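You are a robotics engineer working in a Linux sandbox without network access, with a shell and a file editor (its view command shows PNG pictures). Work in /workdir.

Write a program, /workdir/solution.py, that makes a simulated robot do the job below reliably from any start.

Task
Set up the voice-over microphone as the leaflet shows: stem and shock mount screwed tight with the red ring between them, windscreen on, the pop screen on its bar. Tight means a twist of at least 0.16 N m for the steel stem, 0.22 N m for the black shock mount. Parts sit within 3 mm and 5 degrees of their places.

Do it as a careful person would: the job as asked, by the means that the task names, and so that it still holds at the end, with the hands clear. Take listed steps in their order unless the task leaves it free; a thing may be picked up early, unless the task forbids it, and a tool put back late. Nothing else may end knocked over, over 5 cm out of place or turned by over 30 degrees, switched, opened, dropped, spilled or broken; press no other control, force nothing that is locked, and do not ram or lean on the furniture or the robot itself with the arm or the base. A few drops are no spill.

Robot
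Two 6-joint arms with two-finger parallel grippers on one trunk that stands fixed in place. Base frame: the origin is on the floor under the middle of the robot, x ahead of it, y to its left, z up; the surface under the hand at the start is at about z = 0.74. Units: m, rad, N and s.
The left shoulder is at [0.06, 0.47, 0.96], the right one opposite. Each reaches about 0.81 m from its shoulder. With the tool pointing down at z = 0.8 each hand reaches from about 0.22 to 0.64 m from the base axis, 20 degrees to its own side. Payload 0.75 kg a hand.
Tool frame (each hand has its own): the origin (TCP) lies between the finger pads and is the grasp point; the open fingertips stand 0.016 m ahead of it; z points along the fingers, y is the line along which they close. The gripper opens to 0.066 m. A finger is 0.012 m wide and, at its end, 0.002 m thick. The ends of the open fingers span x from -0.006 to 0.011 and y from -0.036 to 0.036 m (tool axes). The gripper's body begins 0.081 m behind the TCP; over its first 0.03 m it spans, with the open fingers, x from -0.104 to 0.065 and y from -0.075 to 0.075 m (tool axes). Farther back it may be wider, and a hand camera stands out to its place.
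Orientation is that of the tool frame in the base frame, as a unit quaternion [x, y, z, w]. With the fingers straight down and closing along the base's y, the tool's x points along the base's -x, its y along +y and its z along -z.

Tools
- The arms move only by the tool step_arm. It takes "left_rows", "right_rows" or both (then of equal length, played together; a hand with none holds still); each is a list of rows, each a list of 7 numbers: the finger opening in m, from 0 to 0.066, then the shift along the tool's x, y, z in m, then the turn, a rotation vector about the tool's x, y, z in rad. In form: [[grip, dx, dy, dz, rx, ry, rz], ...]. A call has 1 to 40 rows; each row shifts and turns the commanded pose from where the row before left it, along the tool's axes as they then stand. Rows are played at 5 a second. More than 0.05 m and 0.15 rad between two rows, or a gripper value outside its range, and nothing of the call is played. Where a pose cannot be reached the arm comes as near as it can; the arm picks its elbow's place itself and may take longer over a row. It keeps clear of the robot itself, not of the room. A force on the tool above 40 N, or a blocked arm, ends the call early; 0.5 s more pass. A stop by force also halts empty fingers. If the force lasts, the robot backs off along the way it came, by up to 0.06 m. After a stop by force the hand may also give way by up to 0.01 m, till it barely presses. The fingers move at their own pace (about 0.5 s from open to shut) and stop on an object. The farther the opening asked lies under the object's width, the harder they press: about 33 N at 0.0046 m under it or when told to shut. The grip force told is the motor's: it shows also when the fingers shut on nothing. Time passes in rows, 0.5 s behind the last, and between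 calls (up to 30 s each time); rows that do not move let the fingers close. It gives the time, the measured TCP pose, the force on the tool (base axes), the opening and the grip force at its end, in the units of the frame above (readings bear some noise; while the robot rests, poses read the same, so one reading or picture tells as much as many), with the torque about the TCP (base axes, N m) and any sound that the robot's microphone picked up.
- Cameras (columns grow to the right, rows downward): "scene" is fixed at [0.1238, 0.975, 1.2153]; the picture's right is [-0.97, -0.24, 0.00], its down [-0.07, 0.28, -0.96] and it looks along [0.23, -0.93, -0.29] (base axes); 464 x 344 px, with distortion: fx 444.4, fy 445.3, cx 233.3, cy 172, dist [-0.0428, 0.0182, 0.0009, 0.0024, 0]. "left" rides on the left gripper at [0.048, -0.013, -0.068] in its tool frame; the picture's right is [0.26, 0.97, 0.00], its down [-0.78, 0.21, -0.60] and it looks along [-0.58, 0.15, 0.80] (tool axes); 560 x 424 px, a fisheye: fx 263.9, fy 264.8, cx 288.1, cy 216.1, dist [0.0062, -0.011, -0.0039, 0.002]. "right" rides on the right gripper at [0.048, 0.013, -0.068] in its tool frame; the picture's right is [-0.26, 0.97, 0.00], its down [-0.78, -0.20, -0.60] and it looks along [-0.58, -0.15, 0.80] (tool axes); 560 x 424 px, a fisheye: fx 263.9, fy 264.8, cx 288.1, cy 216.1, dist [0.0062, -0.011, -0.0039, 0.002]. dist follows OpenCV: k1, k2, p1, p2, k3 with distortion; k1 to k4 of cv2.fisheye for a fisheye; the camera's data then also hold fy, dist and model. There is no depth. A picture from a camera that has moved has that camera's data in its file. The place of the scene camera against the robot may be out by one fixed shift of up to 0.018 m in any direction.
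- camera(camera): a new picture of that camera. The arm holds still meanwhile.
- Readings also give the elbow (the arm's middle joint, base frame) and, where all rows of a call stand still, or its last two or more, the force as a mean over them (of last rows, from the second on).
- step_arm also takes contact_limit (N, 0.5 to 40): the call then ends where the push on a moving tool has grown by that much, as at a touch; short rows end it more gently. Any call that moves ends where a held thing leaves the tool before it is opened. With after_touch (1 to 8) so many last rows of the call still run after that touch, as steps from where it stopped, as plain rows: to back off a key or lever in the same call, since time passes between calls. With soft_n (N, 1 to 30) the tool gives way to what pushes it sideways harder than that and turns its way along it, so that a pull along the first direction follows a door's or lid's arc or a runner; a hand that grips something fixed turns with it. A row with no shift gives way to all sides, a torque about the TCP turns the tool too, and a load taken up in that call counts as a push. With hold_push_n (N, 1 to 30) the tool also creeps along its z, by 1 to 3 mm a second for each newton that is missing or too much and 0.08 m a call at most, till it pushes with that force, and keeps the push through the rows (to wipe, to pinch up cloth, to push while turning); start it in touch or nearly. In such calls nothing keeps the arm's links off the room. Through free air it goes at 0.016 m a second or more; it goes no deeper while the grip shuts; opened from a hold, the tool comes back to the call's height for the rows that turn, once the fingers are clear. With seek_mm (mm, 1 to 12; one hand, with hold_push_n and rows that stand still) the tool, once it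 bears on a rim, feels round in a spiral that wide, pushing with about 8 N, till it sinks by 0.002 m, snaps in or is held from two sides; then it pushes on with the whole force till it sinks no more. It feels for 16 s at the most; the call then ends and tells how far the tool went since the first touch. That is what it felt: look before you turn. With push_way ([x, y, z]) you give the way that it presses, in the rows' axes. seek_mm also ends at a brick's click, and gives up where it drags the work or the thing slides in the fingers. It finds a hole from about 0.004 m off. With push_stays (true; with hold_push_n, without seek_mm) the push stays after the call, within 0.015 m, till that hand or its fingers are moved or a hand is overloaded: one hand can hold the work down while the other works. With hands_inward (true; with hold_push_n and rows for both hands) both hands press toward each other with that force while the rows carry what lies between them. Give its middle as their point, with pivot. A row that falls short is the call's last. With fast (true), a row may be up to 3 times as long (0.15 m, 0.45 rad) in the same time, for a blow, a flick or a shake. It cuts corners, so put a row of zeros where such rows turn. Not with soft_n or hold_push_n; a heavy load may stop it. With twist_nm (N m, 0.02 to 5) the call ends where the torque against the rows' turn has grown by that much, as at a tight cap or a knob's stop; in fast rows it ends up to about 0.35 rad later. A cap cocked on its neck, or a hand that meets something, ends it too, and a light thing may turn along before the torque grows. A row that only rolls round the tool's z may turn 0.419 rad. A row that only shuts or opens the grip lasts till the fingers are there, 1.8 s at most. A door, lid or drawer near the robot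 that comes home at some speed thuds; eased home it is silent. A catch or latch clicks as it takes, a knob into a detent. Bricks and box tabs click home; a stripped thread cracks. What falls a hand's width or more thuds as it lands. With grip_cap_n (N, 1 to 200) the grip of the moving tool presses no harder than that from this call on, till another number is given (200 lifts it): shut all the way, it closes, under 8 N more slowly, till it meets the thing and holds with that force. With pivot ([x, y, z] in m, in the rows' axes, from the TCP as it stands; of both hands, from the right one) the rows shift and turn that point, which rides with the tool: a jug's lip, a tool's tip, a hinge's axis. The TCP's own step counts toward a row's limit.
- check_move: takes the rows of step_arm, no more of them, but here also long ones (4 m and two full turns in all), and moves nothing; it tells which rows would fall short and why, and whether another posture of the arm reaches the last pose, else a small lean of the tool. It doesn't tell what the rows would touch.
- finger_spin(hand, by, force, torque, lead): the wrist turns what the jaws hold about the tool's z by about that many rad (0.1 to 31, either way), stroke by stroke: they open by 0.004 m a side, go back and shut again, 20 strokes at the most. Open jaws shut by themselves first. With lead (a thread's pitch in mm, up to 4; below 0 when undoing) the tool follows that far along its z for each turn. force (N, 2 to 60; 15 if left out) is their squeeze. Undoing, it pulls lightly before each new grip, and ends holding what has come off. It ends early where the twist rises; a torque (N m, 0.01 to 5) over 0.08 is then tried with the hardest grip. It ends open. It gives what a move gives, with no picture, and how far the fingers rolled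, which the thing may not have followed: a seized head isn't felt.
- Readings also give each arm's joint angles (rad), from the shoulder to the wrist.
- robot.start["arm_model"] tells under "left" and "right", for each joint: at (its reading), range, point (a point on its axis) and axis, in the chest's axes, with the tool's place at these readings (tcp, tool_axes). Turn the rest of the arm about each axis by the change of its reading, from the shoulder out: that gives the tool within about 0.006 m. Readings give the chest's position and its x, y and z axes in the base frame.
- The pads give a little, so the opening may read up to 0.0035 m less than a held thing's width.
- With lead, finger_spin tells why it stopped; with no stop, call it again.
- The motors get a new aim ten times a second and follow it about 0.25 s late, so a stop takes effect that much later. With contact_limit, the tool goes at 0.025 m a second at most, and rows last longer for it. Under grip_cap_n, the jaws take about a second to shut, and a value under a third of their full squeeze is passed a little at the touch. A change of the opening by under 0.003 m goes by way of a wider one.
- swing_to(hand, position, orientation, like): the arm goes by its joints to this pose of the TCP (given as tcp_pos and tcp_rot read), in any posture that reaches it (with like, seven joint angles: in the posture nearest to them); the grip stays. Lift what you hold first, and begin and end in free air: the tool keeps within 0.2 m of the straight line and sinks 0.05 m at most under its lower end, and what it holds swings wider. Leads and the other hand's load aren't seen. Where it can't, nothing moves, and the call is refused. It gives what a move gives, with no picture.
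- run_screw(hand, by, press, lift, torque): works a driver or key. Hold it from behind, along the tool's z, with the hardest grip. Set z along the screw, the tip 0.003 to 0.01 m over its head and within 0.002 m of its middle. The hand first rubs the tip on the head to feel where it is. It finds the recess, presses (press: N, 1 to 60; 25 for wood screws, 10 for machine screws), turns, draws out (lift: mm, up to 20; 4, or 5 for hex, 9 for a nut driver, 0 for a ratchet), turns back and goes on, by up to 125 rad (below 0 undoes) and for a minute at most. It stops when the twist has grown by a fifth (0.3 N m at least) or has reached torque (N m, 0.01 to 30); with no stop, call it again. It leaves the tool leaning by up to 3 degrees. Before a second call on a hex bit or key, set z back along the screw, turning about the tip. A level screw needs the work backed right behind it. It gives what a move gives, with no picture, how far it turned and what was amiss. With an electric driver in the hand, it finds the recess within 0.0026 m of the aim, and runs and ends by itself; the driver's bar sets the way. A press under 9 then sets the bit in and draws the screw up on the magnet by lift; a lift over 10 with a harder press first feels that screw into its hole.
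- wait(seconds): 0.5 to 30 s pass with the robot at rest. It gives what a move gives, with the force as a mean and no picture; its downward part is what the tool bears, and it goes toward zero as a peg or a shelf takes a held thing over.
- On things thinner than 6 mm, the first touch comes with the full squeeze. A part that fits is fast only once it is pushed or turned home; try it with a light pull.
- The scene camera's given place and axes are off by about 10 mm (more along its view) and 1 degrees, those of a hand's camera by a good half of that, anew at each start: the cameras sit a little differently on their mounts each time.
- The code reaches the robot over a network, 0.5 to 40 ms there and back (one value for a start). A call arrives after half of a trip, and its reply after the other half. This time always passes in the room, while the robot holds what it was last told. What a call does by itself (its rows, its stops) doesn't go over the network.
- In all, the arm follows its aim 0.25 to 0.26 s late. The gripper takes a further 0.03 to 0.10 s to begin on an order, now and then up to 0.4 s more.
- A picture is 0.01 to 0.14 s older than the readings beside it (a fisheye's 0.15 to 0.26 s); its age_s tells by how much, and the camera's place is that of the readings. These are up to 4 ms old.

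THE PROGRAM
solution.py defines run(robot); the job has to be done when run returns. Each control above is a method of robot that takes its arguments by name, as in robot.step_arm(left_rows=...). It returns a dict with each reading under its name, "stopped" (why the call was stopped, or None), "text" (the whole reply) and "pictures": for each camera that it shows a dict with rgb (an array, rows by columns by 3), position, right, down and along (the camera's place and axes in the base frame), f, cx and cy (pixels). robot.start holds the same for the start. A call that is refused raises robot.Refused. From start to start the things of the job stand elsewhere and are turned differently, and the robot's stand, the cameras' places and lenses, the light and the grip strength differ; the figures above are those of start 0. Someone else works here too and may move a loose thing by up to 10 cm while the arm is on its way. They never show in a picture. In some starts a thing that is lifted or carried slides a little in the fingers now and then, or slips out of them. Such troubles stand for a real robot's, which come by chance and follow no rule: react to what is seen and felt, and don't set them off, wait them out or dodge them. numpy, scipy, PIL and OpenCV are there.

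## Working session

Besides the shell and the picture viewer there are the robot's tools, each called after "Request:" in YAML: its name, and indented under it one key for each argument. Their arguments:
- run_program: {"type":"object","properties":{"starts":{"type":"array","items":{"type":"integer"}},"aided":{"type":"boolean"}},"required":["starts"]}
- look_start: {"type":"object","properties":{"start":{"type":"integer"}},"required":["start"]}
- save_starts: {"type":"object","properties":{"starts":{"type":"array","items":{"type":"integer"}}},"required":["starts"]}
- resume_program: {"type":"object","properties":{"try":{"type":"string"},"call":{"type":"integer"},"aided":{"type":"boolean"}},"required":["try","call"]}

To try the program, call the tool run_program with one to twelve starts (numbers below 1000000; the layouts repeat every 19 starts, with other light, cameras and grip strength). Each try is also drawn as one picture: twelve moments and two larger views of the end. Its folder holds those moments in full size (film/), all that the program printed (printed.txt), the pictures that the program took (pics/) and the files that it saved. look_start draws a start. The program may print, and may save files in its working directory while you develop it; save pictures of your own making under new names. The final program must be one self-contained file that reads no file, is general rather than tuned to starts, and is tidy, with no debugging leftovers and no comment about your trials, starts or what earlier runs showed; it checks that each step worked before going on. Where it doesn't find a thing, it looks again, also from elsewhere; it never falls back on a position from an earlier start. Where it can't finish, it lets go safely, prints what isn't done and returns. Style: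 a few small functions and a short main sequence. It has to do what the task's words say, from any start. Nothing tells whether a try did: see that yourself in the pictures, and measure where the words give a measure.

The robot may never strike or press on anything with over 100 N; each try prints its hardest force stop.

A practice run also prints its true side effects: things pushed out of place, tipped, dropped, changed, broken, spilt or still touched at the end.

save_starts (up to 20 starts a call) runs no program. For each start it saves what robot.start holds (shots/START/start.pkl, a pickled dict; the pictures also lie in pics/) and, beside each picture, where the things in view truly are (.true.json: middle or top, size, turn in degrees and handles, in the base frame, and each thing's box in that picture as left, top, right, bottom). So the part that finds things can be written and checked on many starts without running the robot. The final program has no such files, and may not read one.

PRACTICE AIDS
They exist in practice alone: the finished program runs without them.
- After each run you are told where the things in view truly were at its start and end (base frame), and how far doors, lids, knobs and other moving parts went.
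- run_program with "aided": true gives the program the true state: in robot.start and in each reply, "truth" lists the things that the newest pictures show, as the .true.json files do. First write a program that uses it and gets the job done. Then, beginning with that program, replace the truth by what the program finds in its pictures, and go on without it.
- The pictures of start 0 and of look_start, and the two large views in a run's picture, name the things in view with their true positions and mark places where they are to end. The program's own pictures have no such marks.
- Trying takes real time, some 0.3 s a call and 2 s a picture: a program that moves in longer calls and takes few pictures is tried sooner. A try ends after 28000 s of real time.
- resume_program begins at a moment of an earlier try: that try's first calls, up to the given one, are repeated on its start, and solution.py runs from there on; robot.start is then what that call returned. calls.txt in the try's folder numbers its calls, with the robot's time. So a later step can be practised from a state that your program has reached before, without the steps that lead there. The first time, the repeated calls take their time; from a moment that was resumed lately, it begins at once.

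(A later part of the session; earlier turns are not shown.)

```bash
cd /workdir; cat src/d_bench.py src/z_main.py
```

```text
# ---------------------------------------------------------------- what is where

def find_board(hand, view):
    """The board's rough place and heading in the base frame."""
    guesses = grid(np.arange(0.26, 0.64, 0.008), np.arange(-0.26, 0.2, 0.008), np.radians(np.arange(-18, 19, 3)))
    camera = inv(hand.reading @ hand.mount)
    poses = np.array([camera @ shift(x, y, BOARD_TOP) @ turn("z", a) for x, y, a in guesses])
    score = sum(scan(view, colour, outline(solids, np.array([0, 0, 1.0]))[::5], poses, 9)
                for colour, solids in (("wood", [BOARD, FOOT[0]]), ("dark", FOOT[:1])))
    return guesses[score.argmax()]


class Bench:
    """The two hands and what they know about the parts."""

    def __init__(self, robot):
        self.hands = [Hand(robot, "left"), Hand(robot, "right")]
        self.parts, self.random = kit(), np.random.default_rng(0)

    def solids(self, without=None):
        parts = [part for part in self.parts if not without or part.name != without.name]
        return FOOT + HOLDERS + [solid for part in parts for solid in part.solids]

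    def doubt_foot(self):
        for hand in self.hands:
            hand.calibration.doubt_foot()

    def partner(self, hand):
        return next(other for other in self.hands if other is not hand)

    def look(self, hand):
        """Takes a picture and places the hand by the firm things in it."""
        view, other = hand.picture(), self.partner(hand)
        view.mask_fingers(hand.mount, hand.width)
        if not other.parked:
            view.mask_fingers(inv(other.tool) @ hand.tool @ hand.mount, other.width)
        firm = FOOT + [s for part in self.parts if part.seated and part.thread for s in part.solids]
        rest = [s for part in self.parts if not (part.seated and part.thread) for s in part.solids]
        correct = functools.partial(hand.calibration.correct, hand.mount, view)
        hand.calibration.arrive(hand.q)
        foot = correct(firm, HOLDERS + rest, on_foot=True)
        board = correct([BOARD] + HOLDERS, firm + rest, on_foot=False)
        if foot.share <= 0.7 < board.share:
            foot = correct(firm, HOLDERS + rest, on_foot=True)
        if foot.count > 100 and foot.share < 0.35:
            raise Failed("the foot is not seen where it should be")
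        view.camera, view.sure = hand.tool @ hand.mount, max(foot.share, board.share) > 0.7
        return view

    def views(self):
        return [self.look(hand) for hand in self.hands if not hand.parked]

    def follow(self, hand):
        """Places a load anew in the fingers. It may have crept, swung or slid down, if that fits clearly better."""
        part, views, best = hand.load, self.views(), None
        case(self, hand, views)
        overhang = part.top - (inv(hand.hold) @ PINCH)[2, 3]
        spreads = [1, 1, 1, 8, 15, 8], [3, 1, 3, 12, 70, 12], [8, 1, 8, 30, 250, 12]
        for drop, spread in itertools.product(np.arange(0, np.clip(overhang, 0.01, 0.07), 0.007), spreads):
            fit = self.fit(views, part, shift(z=-drop) @ hand.tool @ hand.hold, spread, hand.tool @ PINCH)
            if fit.share > 0.6 and (not best or fit.merit > best.merit + 0.05):
                best = fit
        if not best:
            raise Failed(f"the {part.name} is not seen as it should lie in the fingers")
        hand.hold, part.place = inv(hand.tool) @ best.place, best.place

    def confirm(self, part, doubt):
        """Makes sure that a loose part is still within some mm of where it was seen, and places it more exactly."""
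        fit = self.fit(self.views(), part, part.place, [doubt, doubt, 0.2, 0, 0, 5 * doubt])
        if fit.share < 0.55:
            raise Failed(f"the {part.name} is no longer where it was")
        part.place = fit.place

    def fit(self, views, part, place, spread, frame=None):
        """Fits a part near a place, from which it may be off by `spread` (mm, mrad) about its middle or a frame."""
        frame = pose(p=(place @ part.middle)[:3, 3]) if frame is None else frame
        shape, others = placed(part.shape, inv(frame) @ place), placed(self.solids(part), inv(frame))
        sights = [(view, lambda eye: outline(shape, eye, others), inv(view.camera) @ frame) for view in views]
        fit = Fit(sights, np.diag(spread)[:, np.array(spread) > 0] / 1000)
        fit.place = frame @ fit.change @ inv(frame) @ place
        return fit


def floor(spots):
    """The height of what lies under these spots."""
    return np.max([np.where(solid.distance(np.insert(spots, 2, solid.hi[2], axis=1)) < 1e-4, solid.hi[2], -1)
                   for solid in FLOORS + HOLDERS], axis=0)


def rests(part, leans, step):
    """The poses in which a part rests on level ground with its middle over the origin, a step of degrees apart."""
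    for about_x, about_y in leans:
        tipped = turn("x", np.radians(about_x)) @ turn("y", np.radians(about_y))
        reach = 180 if abs(tipped[2, 2]) < 0.9 else 0 if part.round else 90
        for yaw in range(-reach, reach + 1, step):
            T = turn("z", np.radians(yaw)) @ tipped @ inv(part.middle)
            yield shift(z=-at(T, part.points)[:, 2].min()) @ T


def likely_places(bench, views, part, colour, tiles, leans):
    """The free places, within squares of 8 cm, at which the views look most like the part."""
    places, scores = [], []
    for corner, rest in itertools.product(tiles, rests(part, leans, 6 if len(leans) > 1 else 15)):
        spots = corner + grid(*[np.arange(20) * 0.004] * 2)
        ends = [floor(spots + side * part.top * rest[:2, 2]) for side in (-0.4, 0.4)]
        spots = np.c_[spots, np.maximum(floor(spots), np.mean(ends, axis=0))]
        poses = np.tile(rest, (len(spots), 1, 1))
        poses[:, :3, 3] += spots
        score = 0
        for view in views:
            E = outline(part.shape, at(inv(poses[210]), view.camera[:3, 3])[0])
            score += scan(view, colour, E[::1 + len(E) // 40], inv(view.camera) @ poses, 2.7)
        room = np.min([solid.distance(spots + [0, 0, 0.012]) for solid in bench.solids(part)], axis=0)
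        places.append(poses)
        scores.append(score * (room > 0.005))
    places, scores = np.concatenate(places), np.concatenate(scores)
    for _ in range(8 + 8 * len(leans)):
        best = places[scores.argmax()]
        scores[length(places[:, :3, 3] - best[:3, 3]) < 0.018] = 0
        yield best


def guesses(bench, views, part):
    """Groups of places to try: where the part was or belongs, standing anywhere, or fallen near where it was."""
    holder = {"microphone": [MIC_HOLDER], "bar": [BAR_HOLDER]}.get(part.name, [])
    yield holder if part.last_seen is None else [part.last_seen, *holder, shift(z=part.thread) @ part.seat]
    yield likely_places(bench, views, part, part.colour, 0.08 * grid(range(-2, 2), range(-4, 5)) - [0.04, 0], [(0, 0)])
    if part.last_seen is not None:
        tiles = 0.08 * grid(range(-2, 2), range(-2, 2)) + part.last_seen[:2, 3]
        yield likely_places(bench, views, part, "any", tiles, [(0, 0), *part.lying])


def locate(bench, views, part):
    """A part's place in the views, level or propped on something. None if it is not seen."""
    best, found = 0.6, None
    for places in guesses(bench, views, part):
        for guess, propped in itertools.product(places, (0, 1)):
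            fit = bench.fit(views, part, guess, [5, 5, 8 * propped, 100 * propped, 100 * propped, 100])
            share = fit.share * fit.count / (fit.count + 15) - 0.06 * propped
            dbg('match', part.name, round(share, 2), mm(fit.place), fit.count)
            if share > best:
                best, found = share, fit.place
            if best > 0.88 and lean(found) < 20:
                break
        if best > 0.78:
            break
    return found


# ---------------------------------------------------------------- the job

def assemble(bench, part):
    """Fits one part. After any trouble it clears the hands, looks again and starts over."""
    for attempt in range(6):
        try:
            if attempt or any(other.place is None for other in bench.parts):
                survey(bench)
            if part.place is None:
                raise Failed(f"the {part.name} is not found")
            if not part.sits():
                put_on(bench, part)
            if part.thread:
                tighten(bench, part)
            part.place, part.seated = part.seat, True
            return print(f"The {part.name} is fitted.")
        except Failed as trouble:
            dbg('FAILED', trouble)
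            print(f"Trouble: {trouble}.")
            clear_hands(bench)
    raise Failed(f"the {part.name} could not be fitted")


def run(robot):
    bench = Bench(robot)
    try:
        for hand in bench.hands:
            hand.swing(hand.rest)
        for hand in bench.hands:
            wake(bench, hand)
            park(bench, hand)
        for part in bench.parts:
            assemble(bench, part)
    except (Failed, robot.Refused) as trouble:
        print(f"Giving up: {trouble}.")
    clear_hands(bench)
    missing = [part.name for part in bench.parts if not part.seated]
    print("Not done: " + ", ".join(missing) + "." if missing else "The microphone is set up.")
```

```bash
cd /workdir; cat src/f_skills.py
```

```text
# ---------------------------------------------------------------- skills

PITCH = 0.00125     # of both threads
STRIDE = 15         # degrees between the poses of a screwing stroke


def park(bench, hand):
    if not hand.parked:
        travel(bench, hand, hand.calibration.base @ hand.rest)


def bring(bench, hand, goal):
    """Sends the other hand aside and this one to the goal."""
    park(bench, bench.partner(hand))
    travel(bench, hand, goal)


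def wake(bench, hand):
    """Finds a hand's camera on its fingers, and the board under the hand, from one place or another."""
    told = hand.mount
    for x, y, heading in ((0.38, 0.14, -25), (0.4, 0.19, -5), (0.3, 0.08, -50), (0.45, 0.22, -40)):
        with contextlib.suppress(Failed):
            hand.move(shift(x, y * hand.outward - 0.04, 0.28) @ stance(heading * hand.outward, -5), learn=0.3)
            views, widths = [], []
            for width in (0.045, OPEN):
                hand.set_grip(width)
                views.append(hand.picture())
                widths.append(hand.width)
            hand.mount = find_mount(views, widths, told)
            views[1].mask_fingers(hand.mount, hand.width)
            hand.calibration = Calibration(hand.chain, *find_board(hand, views[1]))
            if bench.look(hand).sure:
                return
        hand.calibration = Calibration(hand.chain, 0, 0, 0)
    raise Failed("the parts board is not found")


def viewpoint(bench, hand, x, y, heading, tilt):
    """A free pose within easy reach, near the wanted one, from which a hand looks at a spot."""
    options = []
    for swing, more, height in itertools.product((-30, 0, 30), (0, 10, 20, 30), (0.22, 0.28, 0.34)):
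        T = shift(x, y) @ stance(heading + swing, tilt + more) @ shift(z=-height / np.cos(np.radians(tilt + more)))
        room = clearance([T], np.vstack([BODY, fingers(OPEN)]), bench.solids() + [LEAFLET])
        options.append((strain(hand, T) + squeeze(room, 0.04) + abs(swing) / 60 + more / 30 + 8 * height, T))
    return cheapest(options)[1]


def survey(bench):
    """Looks over the board from several sides, each time from others, and finds all parts that are not fitted yet."""
    views = []
    for hand in bench.hands:
        hand.grip = OPEN
        for sight in ([-0.05, 0.14, -10, 0], [0.03, 0.16, 25, 10], [-0.03, 0.1, -70, 20]):
            x, y, heading, tilt = sight + bench.random.uniform(-1, 1, 4) * [0.02, 0.03, 15, 0]
            bring(bench, hand, viewpoint(bench, hand, x, y * hand.outward, heading * hand.outward, tilt))
            views.append(bench.look(hand))
    for part in bench.parts[::-1]:
        if not part.seated:
            part.lose()
            part.place = locate(bench, views, part)
            dbg('found', part.name, None if part.place is None else mm(part.place), truth(None, part.name))


def home_in(hand, via, goal, tolerance, tip=np.eye(4), tries=6):
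    """Repeats the same short way to the goal until the tip comes to rest within the tolerance."""
    for _ in range(tries):
        hand.move(via, goal, step=0.007, learn=0.55)
        miss = ((hand.tool - goal) @ tip)[:3, 3]
        dbg('home', (miss * 1e3).round(1), np.degrees(untwist(hand.tool @ inv(goal))[3:]).round(1))
        if length(miss * [1, 1, 0.6]) < tolerance:
            return True
    return False


def pick(bench, hand, part, grip):
    hand.grip = opening(part)
    bring(bench, hand, shift(z=0.03) @ behind(grip_pose(part, grip)))
    bench.confirm(part, 4)
    hand.move(behind(grip_pose(part, grip)), step=0.007)
    bench.confirm(part, 1)
    for _ in range(4):
        arrived = home_in(hand, behind(grip_pose(part, grip)), grip_pose(part, grip), 0.0015, tries=1)
        bench.confirm(part, 1)
        if arrived:
            break
    st(hand, 'at', part)
    hand.shut(part)
    hand.load, hand.hold, hand.origin = part, inv(hand.tool) @ part.place, part.place
    st(hand, 'shut', part)


def lift(hand):
    hand.move(shift(z=0.05) @ hand.tool, step=0.006, learn=0.7)


def over(hand, rise, aside=(0, 0), cant=(0, 0)):
    """The tool's pose that holds its load so far above its seat, upright or with its top canted aside."""
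    return shift(*aside, rise) @ hand.load.seat @ twist([0, 0, 0, -cant[1], cant[0], 0]) @ inv(hand.hold)


def rise(hand):
    return (hand.tool @ hand.hold)[2, 3] - hand.load.seat[2, 3]


def enter(hand, aside):
    """Lowers the load on its seat's mouth and slides it lightly about; True if it sank in.

    A round part goes in a spiral, steered against the drift of the arm as it bears.
    A part with square edges is canted, so that one corner finds the opening first.
    """
    part, way = hand.load, np.array([1, -hand.outward])
    if part.round:
        cant, slide = (0, 0), [0.0003 * max(i - 2, 0) * np.array([np.cos(i), np.sin(i)]) for i in range(9)]
    else:
        cant, end = (0.07 * way, 0.0035) if part.name == "bar" else (-0.1 * way, 0.009)
        slide = way * np.vstack([np.linspace([-0.0025, -0.004], [end, end], 9), [0, 0]])
    home_in(hand, *(over(hand, part.depth + z, aside + slide[0], cant) for z in (0.02, 0.004)), 0.0015, hand.hold, 3)
    drift = np.zeros(2)
    for spot in aside + slide:
        hand.move(over(hand, min(rise(hand), part.depth + 0.001) - 0.0035, spot - drift, cant), step=0.0025)
        dbg('  slide', mm(inv(part.seat) @ shift(z=-part.depth) @ hand.tool @ hand.hold)[:3], hand.reply[hand.side + '_force'])
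        if rise(hand) < part.depth - (0.003 if part.thread else 0.004):
            return True
        if part.round:
            drift = np.clip(drift + 0.5 * ((part.place - part.seat)[:2, 3] - spot), -0.002, 0.002)
    return False


def feed(hand):
    """Lowers the load step by step until it bears."""
    reach = 0.004
    while reach < 0.007 and rise(hand) > -0.006:
        before = rise(hand)
        hand.move(over(hand, before - reach), step=0.003, angle=0.03)
        dbg('  feed', mm(inv(hand.load.seat) @ hand.tool @ hand.hold)[:3], hand.reply[hand.side + '_force'])
        reach = 0.004 if rise(hand) < before - 0.0015 else reach + 0.002


def settle(hand):
    """Takes the push off a load that bears, and brings it back to the middle of its seat's play."""
    bottom = rise(hand)
    if not hand.load.thread:
        home_in(hand, over(hand, bottom + 0.006), over(hand, bottom + 0.0005), 0.0012, hand.hold, 4)


def watch(bench, hand, part):
    """Takes an idle hand's camera to where it sees a part's seat from the side."""
    travel(bench, hand, viewpoint(bench, hand, part.seat[0, 3], 0.03 * hand.outward, -80 * hand.outward, 40))


def insert(bench, hand):
    """Lifts the load, carries it to its seat and lowers it in, under the eyes of both cameras."""
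    part = hand.load
    lift(hand)
    st(hand, 'lifted', part)
    bring(bench, hand, over(hand, part.depth + 0.04))
    watch(bench, bench.partner(hand), part)
    for aside in np.vstack([np.zeros((3, 2)), grid((-0.001, 0.001), (-0.001, 0.001)), np.zeros((2, 2))]):
        bench.follow(hand); st(hand, 'over', part)
        if enter(hand, aside):
            feed(hand)
            bench.follow(hand); st(hand, 'fed', part)
            if part.sits(0.008, 8, below=0.006):
                return
        hand.move(shift(z=part.depth + 0.025 - rise(hand)) @ hand.tool, step=0.005, learn=0.5)
        bench.doubt_foot()
    raise Failed(f"the {part.name} does not go into its seat")


def release(hand, width):
    hand.load = None
    hand.move(hand.tool)
    hand.set_grip(width)
    hand.move(behind(hand.tool), step=0.008)


def set_down(bench, hand, place):
    """Leaves a hand's load somewhere else than in its seat."""
    part, hand.load = hand.load, replace(hand.load, seat=place)
    part.place = place
    bring(bench, hand, over(hand, part.depth + 0.025))
    enter(hand, np.zeros(2))
    feed(hand)
    release(hand, opening(part))


def clear_hands(bench):
    """Lets go and takes both hands back to where they wait, as far as that works."""
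    for hand in sorted(bench.hands, key=lambda hand: hand.parked):
        with contextlib.suppress(Failed):
            if hand.load:
                set_down(bench, hand, hand.origin)
        with contextlib.suppress(Failed):
            if not hand.parked:
                release(hand, max(hand.grip, hand.width + 0.02 * (hand.grip == 0)))
                hand.move(shift(z=max(0.2 - hand.tool[2, 3], 0)) @ hand.tool, learn=0.5)
        with contextlib.suppress(Failed):
            park(bench, hand)


def inspect(bench, part):
    """Makes sure that a part that was let go stands on its seat, and gives its height above it."""
    guess = shift(z=np.clip(part.place[2, 3] - part.seat[2, 3], 0, part.thread)) @ part.seat
    fit = bench.fit(bench.views(), part, guess, [0.3, 0.3, 1.5, 2, 2, 0] if part.thread else [2, 2, 2, 20, 20, 20])
    part.place = fit.place
    st(bench.hands[int(bench.hands[0].parked)], 'gap', part)
    if fit.share < 0.55 or not part.sits():
        raise Failed(f"the {part.name} is not seen on its seat")
    return part.place[2, 3] - part.seat[2, 3]


def put_on(bench, part):
    """Takes a part to its seat and lets it go. One that only leans in its seat is set upright there."""
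    hand, grip, end = plan_move(bench, part)
    pick(bench, hand, part, grip)
    if end is not part.seat:
        lift(hand)
        set_down(bench, hand, end)
        return put_on(bench, part)
    if part.sits(0.012, 8) and not part.thread:
        watch(bench, bench.partner(hand), part)
        bench.follow(hand); st(hand, 'over', part)
    else:
        insert(bench, hand)
    settle(hand)
    release(hand, opening(part))
    bench.doubt_foot()
    inspect(bench, part)


def plan_strokes(bench, part):
    """The hand that screws a part down, and the poses of its clockwise stroke."""
    options = []
    for hand, tilt in itertools.product(bench.hands, TILTS):
        poses = [part.seat @ shift(z=part.knurl) @ stance(a, tilt) @ inv(PAD) for a in range(-135, 136, STRIDE)]
        costs = [strain(hand, T) + crowding(bench, hand, [T, behind(T)], part) for T in poses]
        options += [(max(costs[i:j + 1]) + tilt / 60 + 8 / (j - i), hand, poses[i:j + 1][::-1])
                    for j in range(len(costs)) for i in range(max(j - 10, 0), j)]
    _, hand, arc = cheapest(options)
    dbg('strokes', round(_, 2), hand.side, len(arc), 180 - lean(arc[0]), mm(arc[0]))
    return hand, arc


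def torque(hand, part):
    """The torque on the hand about a part's axis."""
    lever = (hand.tool - part.seat)[:3, 3]
    return (hand.reply[hand.side + "_wrist_torque"] + np.cross(lever, hand.reply[hand.side + "_force"]))[2]


def feel_stroke(hand, part, arc):
    """Turns along the arc in small steps and yields the torque after each."""
    for T in [T for A, B in zip(arc, arc[1:]) for T in between(A, B, 1, 0.07)]:
        hand.move(T, onward=True)
        yield torque(hand, part)


def snug(hand, part, arc, idle):
    """Turns until the part resists with its torque for a long way or with far more; False if it does not."""
    felt = [0] * 10
    for twisted, friction in zip(feel_stroke(hand, part, arc), idle):
        felt.append(twisted - friction)
        dbg('  snug', round(felt[-1], 2), truth(hand, part.name))
        if felt[-1] > 0.45 or np.mean(felt[-10:]) > part.torque:
            return True
    return False


def tighten(bench, part):
    """Screws a part down stroke by stroke, until it lies on its seat and has proved tight twice.

    The strokes are quick only while both the pictures and the count of turns tell that thread is left.
    """
    hand, arc = plan_strokes(bench, part)
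    hand.grip = opening(part)
    bring(bench, hand, behind(arc[0]))
    gap = inspect(bench, part)
    left, firm = min(gap, part.thread) if gap > 0.003 else 0, 0
    hand.move(shift(z=left) @ arc[0], step=0.007, learn=0.4)
    idle = list(feel_stroke(hand, part, [shift(z=left) @ T for T in arc]))
    for _ in range(30):
        way = [shift(z=max(left, 0)) @ T for T in arc]
        reached = np.argmin([length(untwist(inv(T) @ hand.tool)) for T in way])
        hand.move(*way[reached::-1], step=0.007, angle=0.14, learn=0.4)
        dbg('miss', ((hand.tool - way[0])[:3, 3] * 1e3).round(1))
        if length((hand.tool - way[0])[:3, 3]) > 0.0025:
            home_in(hand, way[1], way[0], 0.002)
        hand.shut(part)
        if left > 0.001:
            hand.move(*way[1:], angle=0.14)
        else:
            firm = firm + 1 if snug(hand, part, way, idle) else 0
            dbg('firm', firm, truth(hand, 'stem'), truth(hand, 'foot'))
        hand.move(hand.tool)
        hand.set_grip(opening(part))
        bench.doubt_foot()
        gap = inspect(bench, part)
        left = min(gap, left - PITCH * (len(arc) - 1) * STRIDE / 360)
        if firm >= 2 and gap < 0.003:
            return hand.move(behind(hand.tool), step=0.008)
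    raise Failed(f"the {part.name} does not come tight")
```

```bash
cd /workdir; cat src/a_geom.py
```

```text
"""Assemble the voice-over microphone in the order of its leaflet.

All places are in the board's frame: its origin lies under the middle of the foot, on the
board's top. The hand cameras find that frame, and each part in it, by fitting the parts'
outlines to the edges in their pictures. Each fit also corrects the arm's readings.
"""
import contextlib
import functools
import itertools
from dataclasses import dataclass, replace

import cv2
import numpy as np
from scipy.spatial.transform import Rotation


class Failed(Exception):
    """A step did not work out."""


# ---------------------------------------------------------------- poses

def pose(R=np.eye(3), p=(0, 0, 0)):
    T = np.eye(4)
    T[:3, :3], T[:3, 3] = R, p
    return T


def shift(x=0.0, y=0.0, z=0.0):
    return pose(p=(x, y, z))


def turn(axis, angle):
    i, j = {"x": (1, 2), "y": (2, 0), "z": (0, 1)}[axis]
    T = np.eye(4)
    T[i, i] = T[j, j] = np.cos(angle)
    T[j, i], T[i, j] = np.sin(angle), -np.sin(angle)
    return T


def twist(v):
    return pose(cv2.Rodrigues(np.array(v[3:], float))[0], v[:3])


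def untwist(T):
    return np.r_[T[:3, 3], Rotation.from_matrix(T[:3, :3]).as_rotvec()]


def inv(T):
    return pose(T[:3, :3].T, -T[:3, :3].T @ T[:3, 3])


def at(T, points):
    """Points carried by a pose, or by each of a stack of poses."""
    return np.asarray(points) @ np.swapaxes(T[..., :3, :3], -1, -2) + T[..., None, :3, 3]


def length(v):
    return np.linalg.norm(v, axis=-1)


def unit(v):
    return v / (length(v)[..., None] + 1e-12)


def lean(T):
    """Degrees between a pose's z and the vertical."""
    return np.degrees(np.arccos(np.clip(T[2, 2], -1, 1)))


def grid(*axes):
    return np.array(list(itertools.product(*axes)))


# ---------------------------------------------------------------- shapes

def segment(a, b, gap):
    """Rows of point and direction along a straight edge."""
    a, b = np.array(a, float), np.array(b, float)
    n = max(2, int(length(b - a) / gap))
    return np.c_[a + np.outer((np.arange(n) + 0.7) / (n + 0.4), b - a), np.tile(unit(b - a), (n, 1))]


class Solid:
    """A block (two widths) or a rod (one) between two heights, given in mm.

    `marks` names the edges that show: t for top, b for bottom, s for sides. A hole has only
    its rim and hides nothing. A rod may bear a rounded cap that is `dome` high.
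    """

    def __init__(self, width, z0, z1, marks="tbs", T=np.eye(4), gap=2.0, hole=False, dome=0):
        self.round = np.isscalar(width)
        self.lo = np.r_[-np.ones(2) * width / 2, z0] / 1000
        self.hi = np.r_[np.ones(2) * width / 2, z1] / 1000
        self.marks, self.T, self.gap, self.hole, self.dome = marks, T, gap / 1000, hole, dome / 1000

    def moved(self, T):
        other = object.__new__(Solid)
        other.__dict__.update(self.__dict__, T=T @ self.T)
        return other

    def edges(self, eye):
        eye, r = at(inv(self.T), eye)[0], self.hi[0]
        levels = [z for z, mark in ((self.lo[2], "b"), (self.hi[2], "t")) if mark in self.marks]
        if self.round:
            a = np.arange(0, 2 * np.pi, self.gap / r)
            c, s = np.cos(a), np.sin(a)
            rows = [np.c_[r * c, r * s, z + 0 * a, -s, c, 0 * a] for z in levels]
            if self.dome:
                rows.append(self.skyline(eye, np.c_[c, s, 0 * a]))
            a = np.arctan2(eye[1], eye[0]) + np.array([-1, 1]) * np.arccos(r / max(r, length(eye[:2])))
            corners = r * np.c_[np.cos(a), np.sin(a)]
        else:
            corners = self.hi[:2] * [[1, 1], [-1, 1], [-1, -1], [1, -1]]
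            rows = [segment([*corners[i - 1], z], [*corners[i], z], self.gap) for z in levels for i in range(4)]
        if "s" in self.marks:
            gap = max(self.gap, (self.hi - self.lo)[2] / 18)
            rows += [segment([*c, self.lo[2]], [*c, self.hi[2]], gap) for c in corners]
        E = np.vstack(rows + [np.zeros((0, 6))])
        return np.c_[at(self.T, E[:, :3]), E[:, 3:] @ self.T[:3, :3].T]

    def skyline(self, eye, outward):
        """Where the line of sight grazes the cap."""
        core = (self.hi[0] - self.dome) * outward + self.hi * [0, 0, 1]
        sight = unit(core - eye)
        normal = unit(np.cross(sight, np.cross(outward, [0, 0, 1])))
        normal *= np.sign((normal * outward).sum(1))[:, None]
        return np.c_[core + self.dome * normal, np.cross(normal, sight)][normal[:, 2] > 0]

    def hides(self, eye, points, grow):
        eye = at(inv(self.T), eye)[0]
        d = at(inv(self.T), points) - eye + 1e-12
        a, b = (self.lo - grow - eye) / d, (self.hi + grow - eye) / d
        enter, leave = np.minimum(a, b).max(1), np.maximum(a, b).min(1)
        if self.round:
            A, B = (d[:, :2] ** 2).sum(1), d[:, :2] @ eye[:2]
            root = np.sqrt(np.maximum(B * B - A * (eye[:2] @ eye[:2] - (self.hi[0] + grow) ** 2), 0))
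            enter, leave = np.maximum(enter, (-B - root) / A), np.minimum(leave, (-B + root) / A)
        return (np.maximum(enter, 0) < np.minimum(leave, 1)) & (not self.hole)

    def distance(self, points):
        p = at(inv(self.T), points)
        d = np.maximum(self.lo - p, p - self.hi)
        if self.round:
            d = np.c_[length(p[:, :2]) - self.hi[0], d[:, 2]]
        return length(np.maximum(d, 0)) + np.minimum(d.max(1), 0)


def placed(shape, T):
    return [solid.moved(T) for solid in shape]


def outline(solids, eye, blockers=()):
    """The edges of the solids that can be seen from the eye."""
    E = np.vstack([solid.edges(eye) for solid in solids])
    for group, grow in ((solids, -5e-5), (blockers, 1.5e-3)):
        for solid in group:
            E = E[~solid.hides(eye, E[:, :3], grow)]
    return E


STUD, SOCKET = shift(0.030), shift(-0.042)
MIC_HOLDER, BAR_HOLDER = shift(0.060, -0.115), shift(-0.070, -0.110)
CLEARINGS = shift(-0.010, 0.090), shift(-0.060, 0.195)    # places on the board without pegs or holders
TABLE = Solid((2000, 2000), -50, -9)
BOARD = Solid((238.6, 499.6), -9, 0, "t", gap=6)
HOLDERS = [Solid((25.7, 31.7), 0, 21.5, T=BAR_HOLDER, gap=4), Solid(47.6, 0, 15.7, T=MIC_HOLDER, gap=4)]
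FOOT = [Solid((139.4, 109.4), 0, 19.5, gap=3), Solid(8, 19.5, 30, "", STUD),
        Solid((17.4, 23.4), 19.5, 27.4, T=SOCKET), Solid((7.2, 13.1), 27, 27.5, "t", SOCKET, hole=True)]
FLOORS = [TABLE, BOARD, FOOT[0]]
LEAFLET = Solid((100, 1000), -20, 280, T=shift(0.135) @ turn("y", 0.26) @ shift(0.05))
ROBOT_STAND = Solid((380, 1400), 0, 830)


@dataclass(eq=False)
class Part:
    """A part of the kit. Its frame lies in the middle of its underside."""
    name: str
    shape: list
    colour: str
    widths: tuple           # between the fingers: one if it is round, else two
    height: float           # at which the fingers take it
    seat: np.ndarray        # where it is to end
    depth: float            # how far it slides down to its seat
    thread: float = 0.0     # how much of that depth is screwed
    torque: float = 0.0     # at which its thread is tight
    knurl: float = 0.0      # the height at which the fingers turn it
    deeper: float = 0.0     # how much farther than usual the fingers reach past it
    lying: tuple = ((0, 90),)   # the turns about x and y, in degrees, in which it lies when it has fallen over
    reversible: bool = False
    place: np.ndarray = None
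    last_seen: np.ndarray = None
    seated: bool = False

    @property
    def round(self):
        return len(self.widths) == 1

    def points(self):
        return np.vstack([solid.edges(np.array([1, 0, 0]))[:, :3] for solid in self.shape])

    @property
    def top(self):
        return self.points[:, 2].max()

    @property
    def middle(self):
        return shift(z=self.top / 2)

    @property
    def solids(self):
        return [] if self.place is None else placed(self.shape, self.place)

    def sits(self, aside=0.0022, degrees=3, below=0.0025):
        """Whether it is down in its seat, or on its thread, and no farther than that from the seat's axis."""
        off = ((self.place - self.seat) @ self.middle)[:3, 3]
        return length(off[:2]) < aside and -below < off[2] < self.thread + 0.0025 and lean(self.place) < degrees

    def lose(self):
        if self.place is not None:
            self.place, self.last_seen = None, self.place


def kit():
    """The parts in the leaflet's order."""
    disc = shift(z=0.070) @ turn("y", np.pi / 2)
    return [
        Part("stem", [Solid(24.8, 0, 60), Solid(7.6, 60, 80.5, "ts")],
             "any", (0.025,), 0.036, STUD @ shift(z=0.020), 0.010, thread=0.0045, torque=0.16, knurl=0.055),
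        Part("ring", [Solid(37.8, 0, 12), Solid(8.9, 11, 12.1, "t", hole=True)],
             "red", (0.038,), 0.012, STUD @ shift(z=0.080), 0.021, reversible=True),
        Part("shock mount", [Solid(24.8, 0, 18, "bs"), Solid(40, 18, 42), Solid(59.8, 30, 42, gap=2.5),
                             Solid(32.7, 41, 42.1, "t", hole=True)],
             "dark", (0.060,), 0.029, STUD @ shift(z=0.092), 0.009, thread=0.0045, torque=0.22, knurl=0.04,
             deeper=0.013, lying=((0, 60), (0, 180))),
        Part("microphone", [Solid(31.9, 0, 88.5), Solid(31.7, 88.5, 124, "s", dome=6), Solid(22, 124, 129, "")],
             "any", (0.032,), 0.072, STUD @ shift(z=0.112), 0.022),
        Part("windscreen", [Solid(49.6, 0, 40.5, "bs", dome=17.5), Solid(37, 40, 53, "")],
             "blue", (0.050,), 0.024, STUD @ shift(z=0.206), 0.036),
        Part("bar", [Solid((5.6, 11.6), 0, 149.7, gap=1)],
             "any", (0.006, 0.012), 0.082, SOCKET @ shift(z=0.006), 0.022, lying=((0, 90), (90, 0)), reversible=True),
        Part("pop screen", [Solid((15.4, 21.4), 0, 28, "bs"), Solid(87.7, -6, 6, T=disc, gap=3)],
             "dark", (0.016, 0.022), 0.020, SOCKET @ shift(z=0.138), 0.018)]
```

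```bash
cd /workdir; cat src/b_vision.py src/c_arm.py
```

```text
# ---------------------------------------------------------------- pictures

WHITE = np.array([200, 190, 180])

# One finger in the tool's frame, in mm from its pad: sharp edges, and slices (x0, x1, y0, y1, z).
FINGER_EDGES = np.array([[[-2.65, 0.0, 16.4], [-23.9, 5.87, -42.0]], [[-2.0, -0.2, 16.6], [7.2, 0.06, 17.2]],
                         [[7.37, 2.64, 16.16], [16.39, 21.71, -28.47]]]) / 1000
FINGER_SLICES = np.array([[-3, 8, -0.5, 2.5, 17.5], [-21, 18, 4, 24, -33], [-26, 26, 5, 32, -45],
                          [-25, 25, 5, 35, -58], [-17, 22, 5, 45, -85]]) / 1000


class View:
    """One picture of a hand's fisheye camera, with its brightness and colour cast evened out."""

    def __init__(self, picture):
        rgb = picture["rgb"].astype(np.float32)
        self.rgb = rgb * np.float32(WHITE / np.maximum(np.percentile(rgb, 95, axis=(0, 1)), 30))
        self.focal = np.array([picture["f"], picture["fy"]])
        self.centre = np.array([picture["cx"], picture["cy"]])
        self.dist = picture["dist"]
        axes = Rotation.from_matrix(np.c_[picture["right"], picture["down"], picture["along"]])
        self.told = pose(axes.as_matrix(), picture["position"])
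        self.free = np.zeros(rgb.shape[:2], np.uint8)
        cv2.circle(self.free, tuple(int(c) for c in self.centre), int(1.03 * self.focal[0]), 1, -1)
        cv2.rectangle(self.free, (0, 0), (rgb.shape[1] - 1, rgb.shape[0] - 1), 0, 6)

    def project(self, X):
        r = np.hypot(X[..., 0], X[..., 1]) + 1e-12
        a = np.arctan2(r, X[..., 2])
        bent = a * np.polyval([*self.dist[::-1], 1], np.minimum(a, 1.25) ** 2)
        return X[..., :2] * (bent / r)[..., None] * self.focal + self.centre

    def mask_fingers(self, mount, width):
        for side, i in itertools.product((1, -1), range(len(FINGER_SLICES) - 1)):
            corners = np.vstack([grid(s[:2], side * (s[2:4] + width / 2), s[4:]) for s in FINGER_SLICES[i:i + 2]])
            points = (corners[:, None] + corners).reshape(-1, 3) / 2
            hull = cv2.convexHull(self.project(at(inv(mount), points)).astype(np.int32))
            cv2.fillConvexPoly(self.free, hull, 0)
            cv2.polylines(self.free, [hull], True, 0, 5)

    def lookup(self, image, px):
        ij = np.clip(px + 0.5, 0, np.array(image.shape[1::-1]) - 1).astype(int)
        return image[ij[..., 1], ij[..., 0]]

    def trace(self, T, E):
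        """Where edge points show in the picture, and the edge's normal there."""
        px = self.project(at(T, E[:, :3]))
        return px, unit(self.project(at(T, E[:, :3] + 1e-4 * E[:, 3:])) - px)[..., ::-1] * [1, -1]

    def steps(self, px, normal, span):
        """Offsets and weights of the clearest colour steps along each normal."""
        s = np.arange(-span - 1, span + 1.01, 0.5)
        profile = 0
        for along in (-1.2, 0, 1.2):
            xy = (px + along * normal[:, ::-1] * [-1, 1])[:, None] + s[:, None] * normal[:, None]
            profile = profile + cv2.remap(self.rgb, xy.astype(np.float32), None, cv2.INTER_CUBIC) / 3
        change = profile[:, 2:] - profile[:, :-2]
        g = np.sqrt(change.mean(2) ** 2 + 4 * change.var(2))
        a, b, c = g[:, :-2], g[:, 1:-1], g[:, 2:]
        offset = s[2:-2] + np.clip(0.25 * (a - c) / np.minimum(a - 2 * b + c, -1e-6), -0.5, 0.5)
        strength = ((b >= a) & (b > c)) * np.maximum(b - 2.5, 0)
        best = np.argsort(-strength, axis=1)[:, np.arange(8) % int(2 + span / 6)]
        return np.take_along_axis(offset, best, 1), np.take_along_axis(strength / (strength + 5), best, 1)

    @functools.lru_cache(maxsize=8)
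    def tint(self, name):
        """How strongly each pixel has a kind of colour, from 0 to 1; for "any", its brightness and its warmth."""
        r, g, b = np.dsplit(cv2.GaussianBlur(self.rgb, (0, 0), 0.8), 3)
        total = r + g + b + 30
        warmth = (r - b) / total
        if name == "any":
            return np.dstack([2.2 * np.log(total), 17 * warmth])
        return np.clip({"wood": (warmth - 0.04) * 12, "blue": (-warmth - 0.08) * 8, "dark": (360 - total) / 160,
                        "red": ((r - g) / total - 0.12) * 8}[name], 0, 1)


def scan(view, colour, E, poses, width):
    """For each candidate pose, the share of the edges across which a colour changes within `width` pixels."""
    def change(px, way):
        return length(view.lookup(image, px + width * way) - view.lookup(image, px - width * way))

    image, scores = view.tint(colour), []
    for chunk in np.array_split(poses, 1 + len(poses) * len(E) // 200000):
        px, normal = view.trace(chunk, E)
        clutter = 2 * change(px, normal[..., ::-1] * [1, -1]) if colour == "any" else 0
        hits, seen = np.clip(2 * (change(px, normal) - clutter), 0, 1), view.lookup(view.free, px)
        scores.append((hits * seen).sum(1) / (seen.sum(1) + len(E) / 4 + 1))
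    return np.concatenate(scores)


class Fit:
    """Lays an outline on the edges in one or more pictures.

    Each sight is a view, a function that gives the outline as seen from a point, and a guess.
    The outline's pose in that camera is `guess @ twist(spread @ u)`, with u held near zero by
    a unit normal prior. `share` tells how much of the outline lies on edges in the end, `merit`
    also how well and how much of it shows, and `info` how firmly the pictures fix u.
    """

    def __init__(self, sights, spread):
        self.spread, self.u = spread, np.zeros(spread.shape[1])
        self.share, self.merit, self.count, self.info = 0.0, 0.0, 0, np.zeros((len(self.u),) * 2)
        for width in (1.0, 0.25, 0, 0):
            found = list(filter(None, (self.measure(*sight, width) for sight in sights)))
            if found:
                self.improve(*map(np.concatenate, zip(*found)), width)
        self.change = twist(spread @ self.u)

    def measure(self, view, edges, guess, width):
        """For each point of the outline: how it moves with u, the steps near it, the span searched, a tolerance."""
        n = len(self.u)
        T, *nudged = (guess @ twist(self.spread @ (self.u + 1e-3 * e)) for e in np.eye(n + 1, n, -1))
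        E = edges(inv(T)[:3, 3])
        E = E[view.lookup(view.free, view.project(at(T, E[:, :3]))) > 0]
        if len(E) < 16:
            return None
        px, normal = view.trace(T, E)
        J = ((view.project(at(np.array(nudged), E[:, :3])) - px) * normal).sum(2).T * 1e3
        span = np.clip(np.ceil(2.5 * width * np.percentile(length(J), 90)), 2, 36)
        near = np.maximum(0.0005 * view.focal[0] / length(at(T, E[:, :3])), 1.1)
        return J, *view.steps(px, normal, span), np.full((len(E), 1), span), near[:, None]

    def improve(self, J, offsets, weights, span, near, width):
        du = np.random.default_rng(0).normal(size=(80 if span.max() > 3 else 1, len(self.u))) * width
        du[0] = 0
        for scale in np.geomspace(np.maximum(span / 4, 1), 0.6, 9):
            moved = du @ J.T
            fits = weights / (1 + ((offsets - moved[..., None]) / scale) ** 2) ** 1.5
            w, aim = fits.max(2), offsets[np.arange(len(J)), fits.argmax(2)]
            info = (w[:, None] * J.T) @ J
            du = np.linalg.solve(info + np.eye(len(self.u)), ((w * aim) @ J - self.u)[..., None])[..., 0]
        scores = w.sum(1) - 0.5 * length(self.u + du) ** 2
        best = scores.argmax()
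        self.u, self.info, self.count = self.u + du[best], info[best], len(J)
        self.share = np.mean(((abs(offsets - moved[best, :, None]) < near) & (weights > 0.2)).any(1))
        self.merit = (self.share * len(J) + scores[best]) / (len(J) + 30)


def finger_outline(width):
    return np.vstack([segment(*((edge + [0, width / 2, 0]) * [1, side, 1]), 0.0012)
                      for edge in FINGER_EDGES for side in (1, -1)])


def find_mount(views, widths, told):
    """The camera's true pose on the hand, from where the fingers show in its pictures."""
    across, along = np.linspace(-0.015, 0.015, 25), np.linspace(-0.027, 0.027, 28)
    poses = np.array([shift(*v) @ inv(told) for v in grid(across, across, along)])
    score = sum(scan(view, "dark", finger_outline(width)[::3], poses, 4) for view, width in zip(views, widths))
    guess, spread = poses[score.argmax()], np.diag([0.002] * 3 + [0.012] * 3)
    fit = Fit([(view, lambda eye, w=width: finger_outline(w), guess) for view, width in zip(views, widths)], spread)
    if fit.share < 0.55:
        raise Failed("the fingers are not recognised in the hand's camera")
    return inv(guess @ fit.change)


# ---------------------------------------------------------------- arms

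OPEN = 0.066
PAD, PINCH = shift(0.003, 0, 0.010), shift(0.005, 0, 0.015)
UPPER, CRANK, FORE, HAND = 0.3, 0.05955, 0.3, 0.1998
BOARD_TOP = 0.749


class Chain:
    """The six joints of one arm."""

    def __init__(self, start, side):
        self.sign = start["arm_model"][side]["axis"][0][2]
        self.shoulder = np.add(start["chest position"], start["arm_model"][side]["point"][1])

    def links(self, q):
        steps = [shift(*self.shoulder) @ turn("z", self.sign * q[0]), turn("y", q[1]),
                 shift(CRANK, 0, UPPER) @ turn("y", q[2]), shift(z=FORE) @ turn("z", self.sign * q[3]),
                 turn("y", q[4]), shift(z=HAND) @ turn("z", self.sign * q[5])]
        return list(itertools.accumulate(steps, np.matmul))

    def forward(self, q):
        return self.links(q)[-1]

    def inverse(self, T):
        w, upper = T[:3, 3] - HAND * T[:3, 2] - self.shoulder, np.hypot(UPPER, CRANK)
        d = min(length(w), upper + FORE - 1e-4)
        heading, pitch = np.arctan2(w[1], w[0]), np.arctan2(length(w[:2]), w[2])
        a = pitch - np.arccos((upper ** 2 + d * d - FORE ** 2) / (2 * upper * d)) - np.arctan2(CRANK, UPPER)
        b = pitch + np.arccos((FORE ** 2 + d * d - upper ** 2) / (2 * FORE * d))
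        M = (turn("z", heading) @ turn("y", b)).T @ T
        return np.array([self.sign * heading, a, b - a, self.sign * np.arctan2(M[1, 2], M[0, 2]),
                         np.arccos(np.clip(M[2, 2], -1, 1)), self.sign * np.arctan2(M[2, 1], -M[2, 0])])


def loads(q):
    """How strongly the arm's weight bears on shoulder, elbow and wrist."""
    upper, fore, hand = np.sin([q[1] + 0.2, q[1] + q[2], q[1] + q[2] + q[4] * np.cos(q[3])])
    return np.array([upper + fore / 2, fore + hand / 3, hand])


class Calibration:
    """A Kalman filter for where the fingers truly are against the foot at given joint readings.

    Its state: the board's place and heading (4), the foot's shift on it (3), joint offsets (6),
    the sag of three joints (3), the fingers' offset on the wrist (6), and a remainder (6) that
    holds only near the last picture's place.
    """
    SPREAD = np.r_[0.03, 0.03, 0.004, 0.05, 0.0005, 0.0005, 0.004, [0.02] * 3, [0.05] * 3, [0.006] * 3,
                   0.001, 0.001, 0.002, [0.007] * 3, [0.0007] * 3, [0.002] * 3]

    def __init__(self, chain, x, y, heading):
        self.chain, self.last = chain, np.zeros(6)
        self.state = np.r_[x, y, BOARD_TOP, heading, np.zeros(24)]
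        self.cov = np.diag(self.SPREAD ** 2)

    def terms(self, q, s):
        foot = shift(*s[:3]) @ turn("z", s[3]) @ shift(*s[4:6]) @ turn("z", s[6])
        return foot, s[7:13] + np.insert(s[13:16] * loads(q), [0, 2, 3], 0), twist(s[16:22] + s[22:])

    @property
    def base(self):
        """The robot's base frame as seen from the foot."""
        return inv(self.terms(self.last, self.state)[0])

    def tool(self, q, state=None):
        foot, offsets, fingers = self.terms(q, self.state if state is None else state)
        return inv(foot) @ self.chain.forward(q + offsets) @ fingers

    def joints(self, T):
        foot, offsets, fingers = self.terms(self.last, self.state)
        q = self.chain.inverse(foot @ T @ inv(fingers))
        return q - self.terms(q - offsets, self.state)[1]

    def doubt_foot(self):
        """Allows for the foot, and the board under it, having been nudged."""
        self.cov[:7, :7] += np.diag(np.r_[0.0002, 0.0002, 0, 0.0005, self.SPREAD[4:7]] ** 2)

    def arrive(self, q):
        keep = np.exp(-0.02 - length((q - self.last) * [4, 4, 3, 1, 1, 1]))
        fade = np.r_[np.ones(22), np.full(6, keep)]
        self.state, self.last = self.state * fade, q
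        self.cov = self.cov * np.outer(fade, fade) + np.diag(self.SPREAD ** 2 * (1 - fade ** 2))

    def correct(self, mount, view, solids, blockers, on_foot):
        """Fits solids that stand on the foot or on the board, and learns from it if they fit."""
        used = np.r_[np.ones(4), np.full(3, on_foot), np.ones(21)]
        camera, *nudged = (self.tool(self.last, used * (self.state + 1e-5 * e)) @ mount for e in np.eye(29, 28, -1))
        A = np.array([untwist(camera @ inv(T)) for T in nudged]).T * 1e5
        sight, fit = (view, lambda eye: outline(solids, eye, blockers), inv(camera)), None
        for doubt in (0, 2, 6):
            wider = self.cov + np.diag((doubt * self.SPREAD * np.repeat([0.05, 1, 0.1, 1], [4, 3, 15, 6])) ** 2)
            trial = Fit([sight], np.linalg.cholesky(A @ wider @ A.T))
            if not fit or trial.share > max(fit.share + 0.1, 0.85):
                fit, cov = trial, wider
            if fit.share > 0.85 or fit.count < 60:
                break
        if fit.share > 0.7:
            gain = cov @ A.T @ np.linalg.inv(fit.spread).T
            self.state = self.state + gain @ fit.u
            self.cov = cov - gain @ (np.eye(6) - np.linalg.inv(np.eye(6) + fit.info)) @ gain.T
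        return fit


def stance(heading, tilt):
    """The tool pointing down, then leant forward by `tilt` toward `heading` (degrees)."""
    return turn("z", np.radians(heading)) @ turn("y", np.radians(180 - tilt))


def between(A, B, step, angle):
    """Evenly spaced poses on the straight way from A to B, without A."""
    d = untwist(inv(A) @ B)
    n = int(max(length(d[:3]) / step, length(d[3:]) / angle)) + 1
    return [A @ twist(d * (i + 1) / n) for i in range(n)]


class Hand:
    """One arm with its gripper and camera. It may carry a `load`, whose pose in the tool is `hold`."""

    def __init__(self, robot, side):
        self.robot, self.side, self.chain = robot, side, Chain(robot.start, side)
        self.outward = np.sign(self.chain.shoulder[1])
        self.read(robot.start)
        self.aim, self.grip, self.way = self.reading, OPEN, np.zeros(6)
        self.mount = inv(self.reading) @ View(robot.start["pictures"][side]).told
        self.calibration = Calibration(self.chain, 0, 0, 0)
        self.rest = shift(0.36, 0.45 * self.outward, 1.08) @ stance(-15 * self.outward, 0)
        self.load = self.hold = self.origin = self.goal = None

    def read(self, reply):
        side = self.side
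        self.reply, self.width = reply, reply[side + "_width"]
        self.reading = pose(Rotation.from_quat(reply[side + "_tcp_rot"]).as_matrix(), reply[side + "_tcp_pos"])
        self.q = self.chain.inverse(self.reading)

    @property
    def tool(self):
        return self.calibration.tool(self.q)

    @property
    def parked(self):
        return length((self.reading - self.rest)[:3, 3]) < 0.06

    def swing(self, aim):
        turned = Rotation.from_matrix(aim[:3, :3]).as_quat()
        self.read(self.robot.swing_to(hand=self.side, position=aim[:3, 3].tolist(), orientation=turned.tolist()))
        self.aim = aim

    def play(self, aims):
        """Sends the commanded pose through these poses of the base frame."""
        aims = [T for A, B in zip([self.aim] + aims, aims) for T in between(A, B, 0.048, 0.145)]
        for i in range(0, len(aims), 40):
            part = [self.aim] + aims[i:i + 40]
            rows = [[self.grip, *untwist(inv(A) @ B).tolist()] for A, B in zip(part, part[1:])]
            self.read(self.robot.step_arm(**{self.side + "_rows": rows}))
            self.aim = self.reading if self.reply["stopped"] or "commanded pose" in self.reply["text"] else part[-1]
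            if self.load and not self.holds(self.load):
                part, self.load = self.load, None
                part.lose()
                raise Failed(f"the {part.name} has slipped out of the fingers")
            if self.reply["stopped"]:
                raise Failed(f"the {self.side} arm has stopped: {self.reply['stopped']}")
        if self.load:
            self.load.place = self.tool @ self.hold

    def lead(self, q):
        """How far the joints' commands must lie beyond q, against their sag and their friction."""
        shoulder, elbow, wrist = loads(q)
        sag = np.array([0, 4 + 13 * shoulder, 2 + 8 * elbow + 5 * wrist, 0, 2 * wrist, 0])
        friction = np.array([2.7, 2 + 11.3 * shoulder, 8.3, 3.5, 4, 3.3])
        return (self.way * friction - sag) / 1000

    def move(self, *poses, step=0.025, angle=0.11, learn=0.0, onward=False):
        """Moves straight through the poses, and learns a share of what the joints then lack.

        The way begins where the hand is or, if it goes `onward`, where it was last sent.
        """
        start, self.goal = self.goal if onward else self.tool, poses[-1]
        aims, q = [], self.calibration.joints(start)
        for T in [T for A, B in zip((start,) + poses, poses) for T in between(A, B, step, angle)]:
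            last, q = q, self.calibration.joints(T)
            self.way = np.clip(self.way + (q - last) / 0.0005, -1, 1)
            aims.append(self.chain.forward(q + self.lead(q)))
        self.play(aims)
        if learn:
            learn = max(learn, 1 - 0.0012 / (length((self.tool - poses[-1])[:3, 3]) + 1e-6))
            self.aim = self.chain.forward(q + self.lead(q) + learn * (self.q - q))

    def set_grip(self, width):
        self.grip = min(width, OPEN)
        self.play([self.aim])

    def holds(self, part):
        return min(part.widths) - 0.004 - 0.004 * part.round < self.width < max(part.widths) + 0.003

    def shut(self, part):
        self.set_grip(0)
        if not self.holds(part):
            raise Failed(f"the fingers have missed the {part.name}")

    def picture(self):
        self.read(self.robot.wait(seconds=0.5))
        return View(self.robot.camera(camera=self.side)["pictures"][self.side])
```

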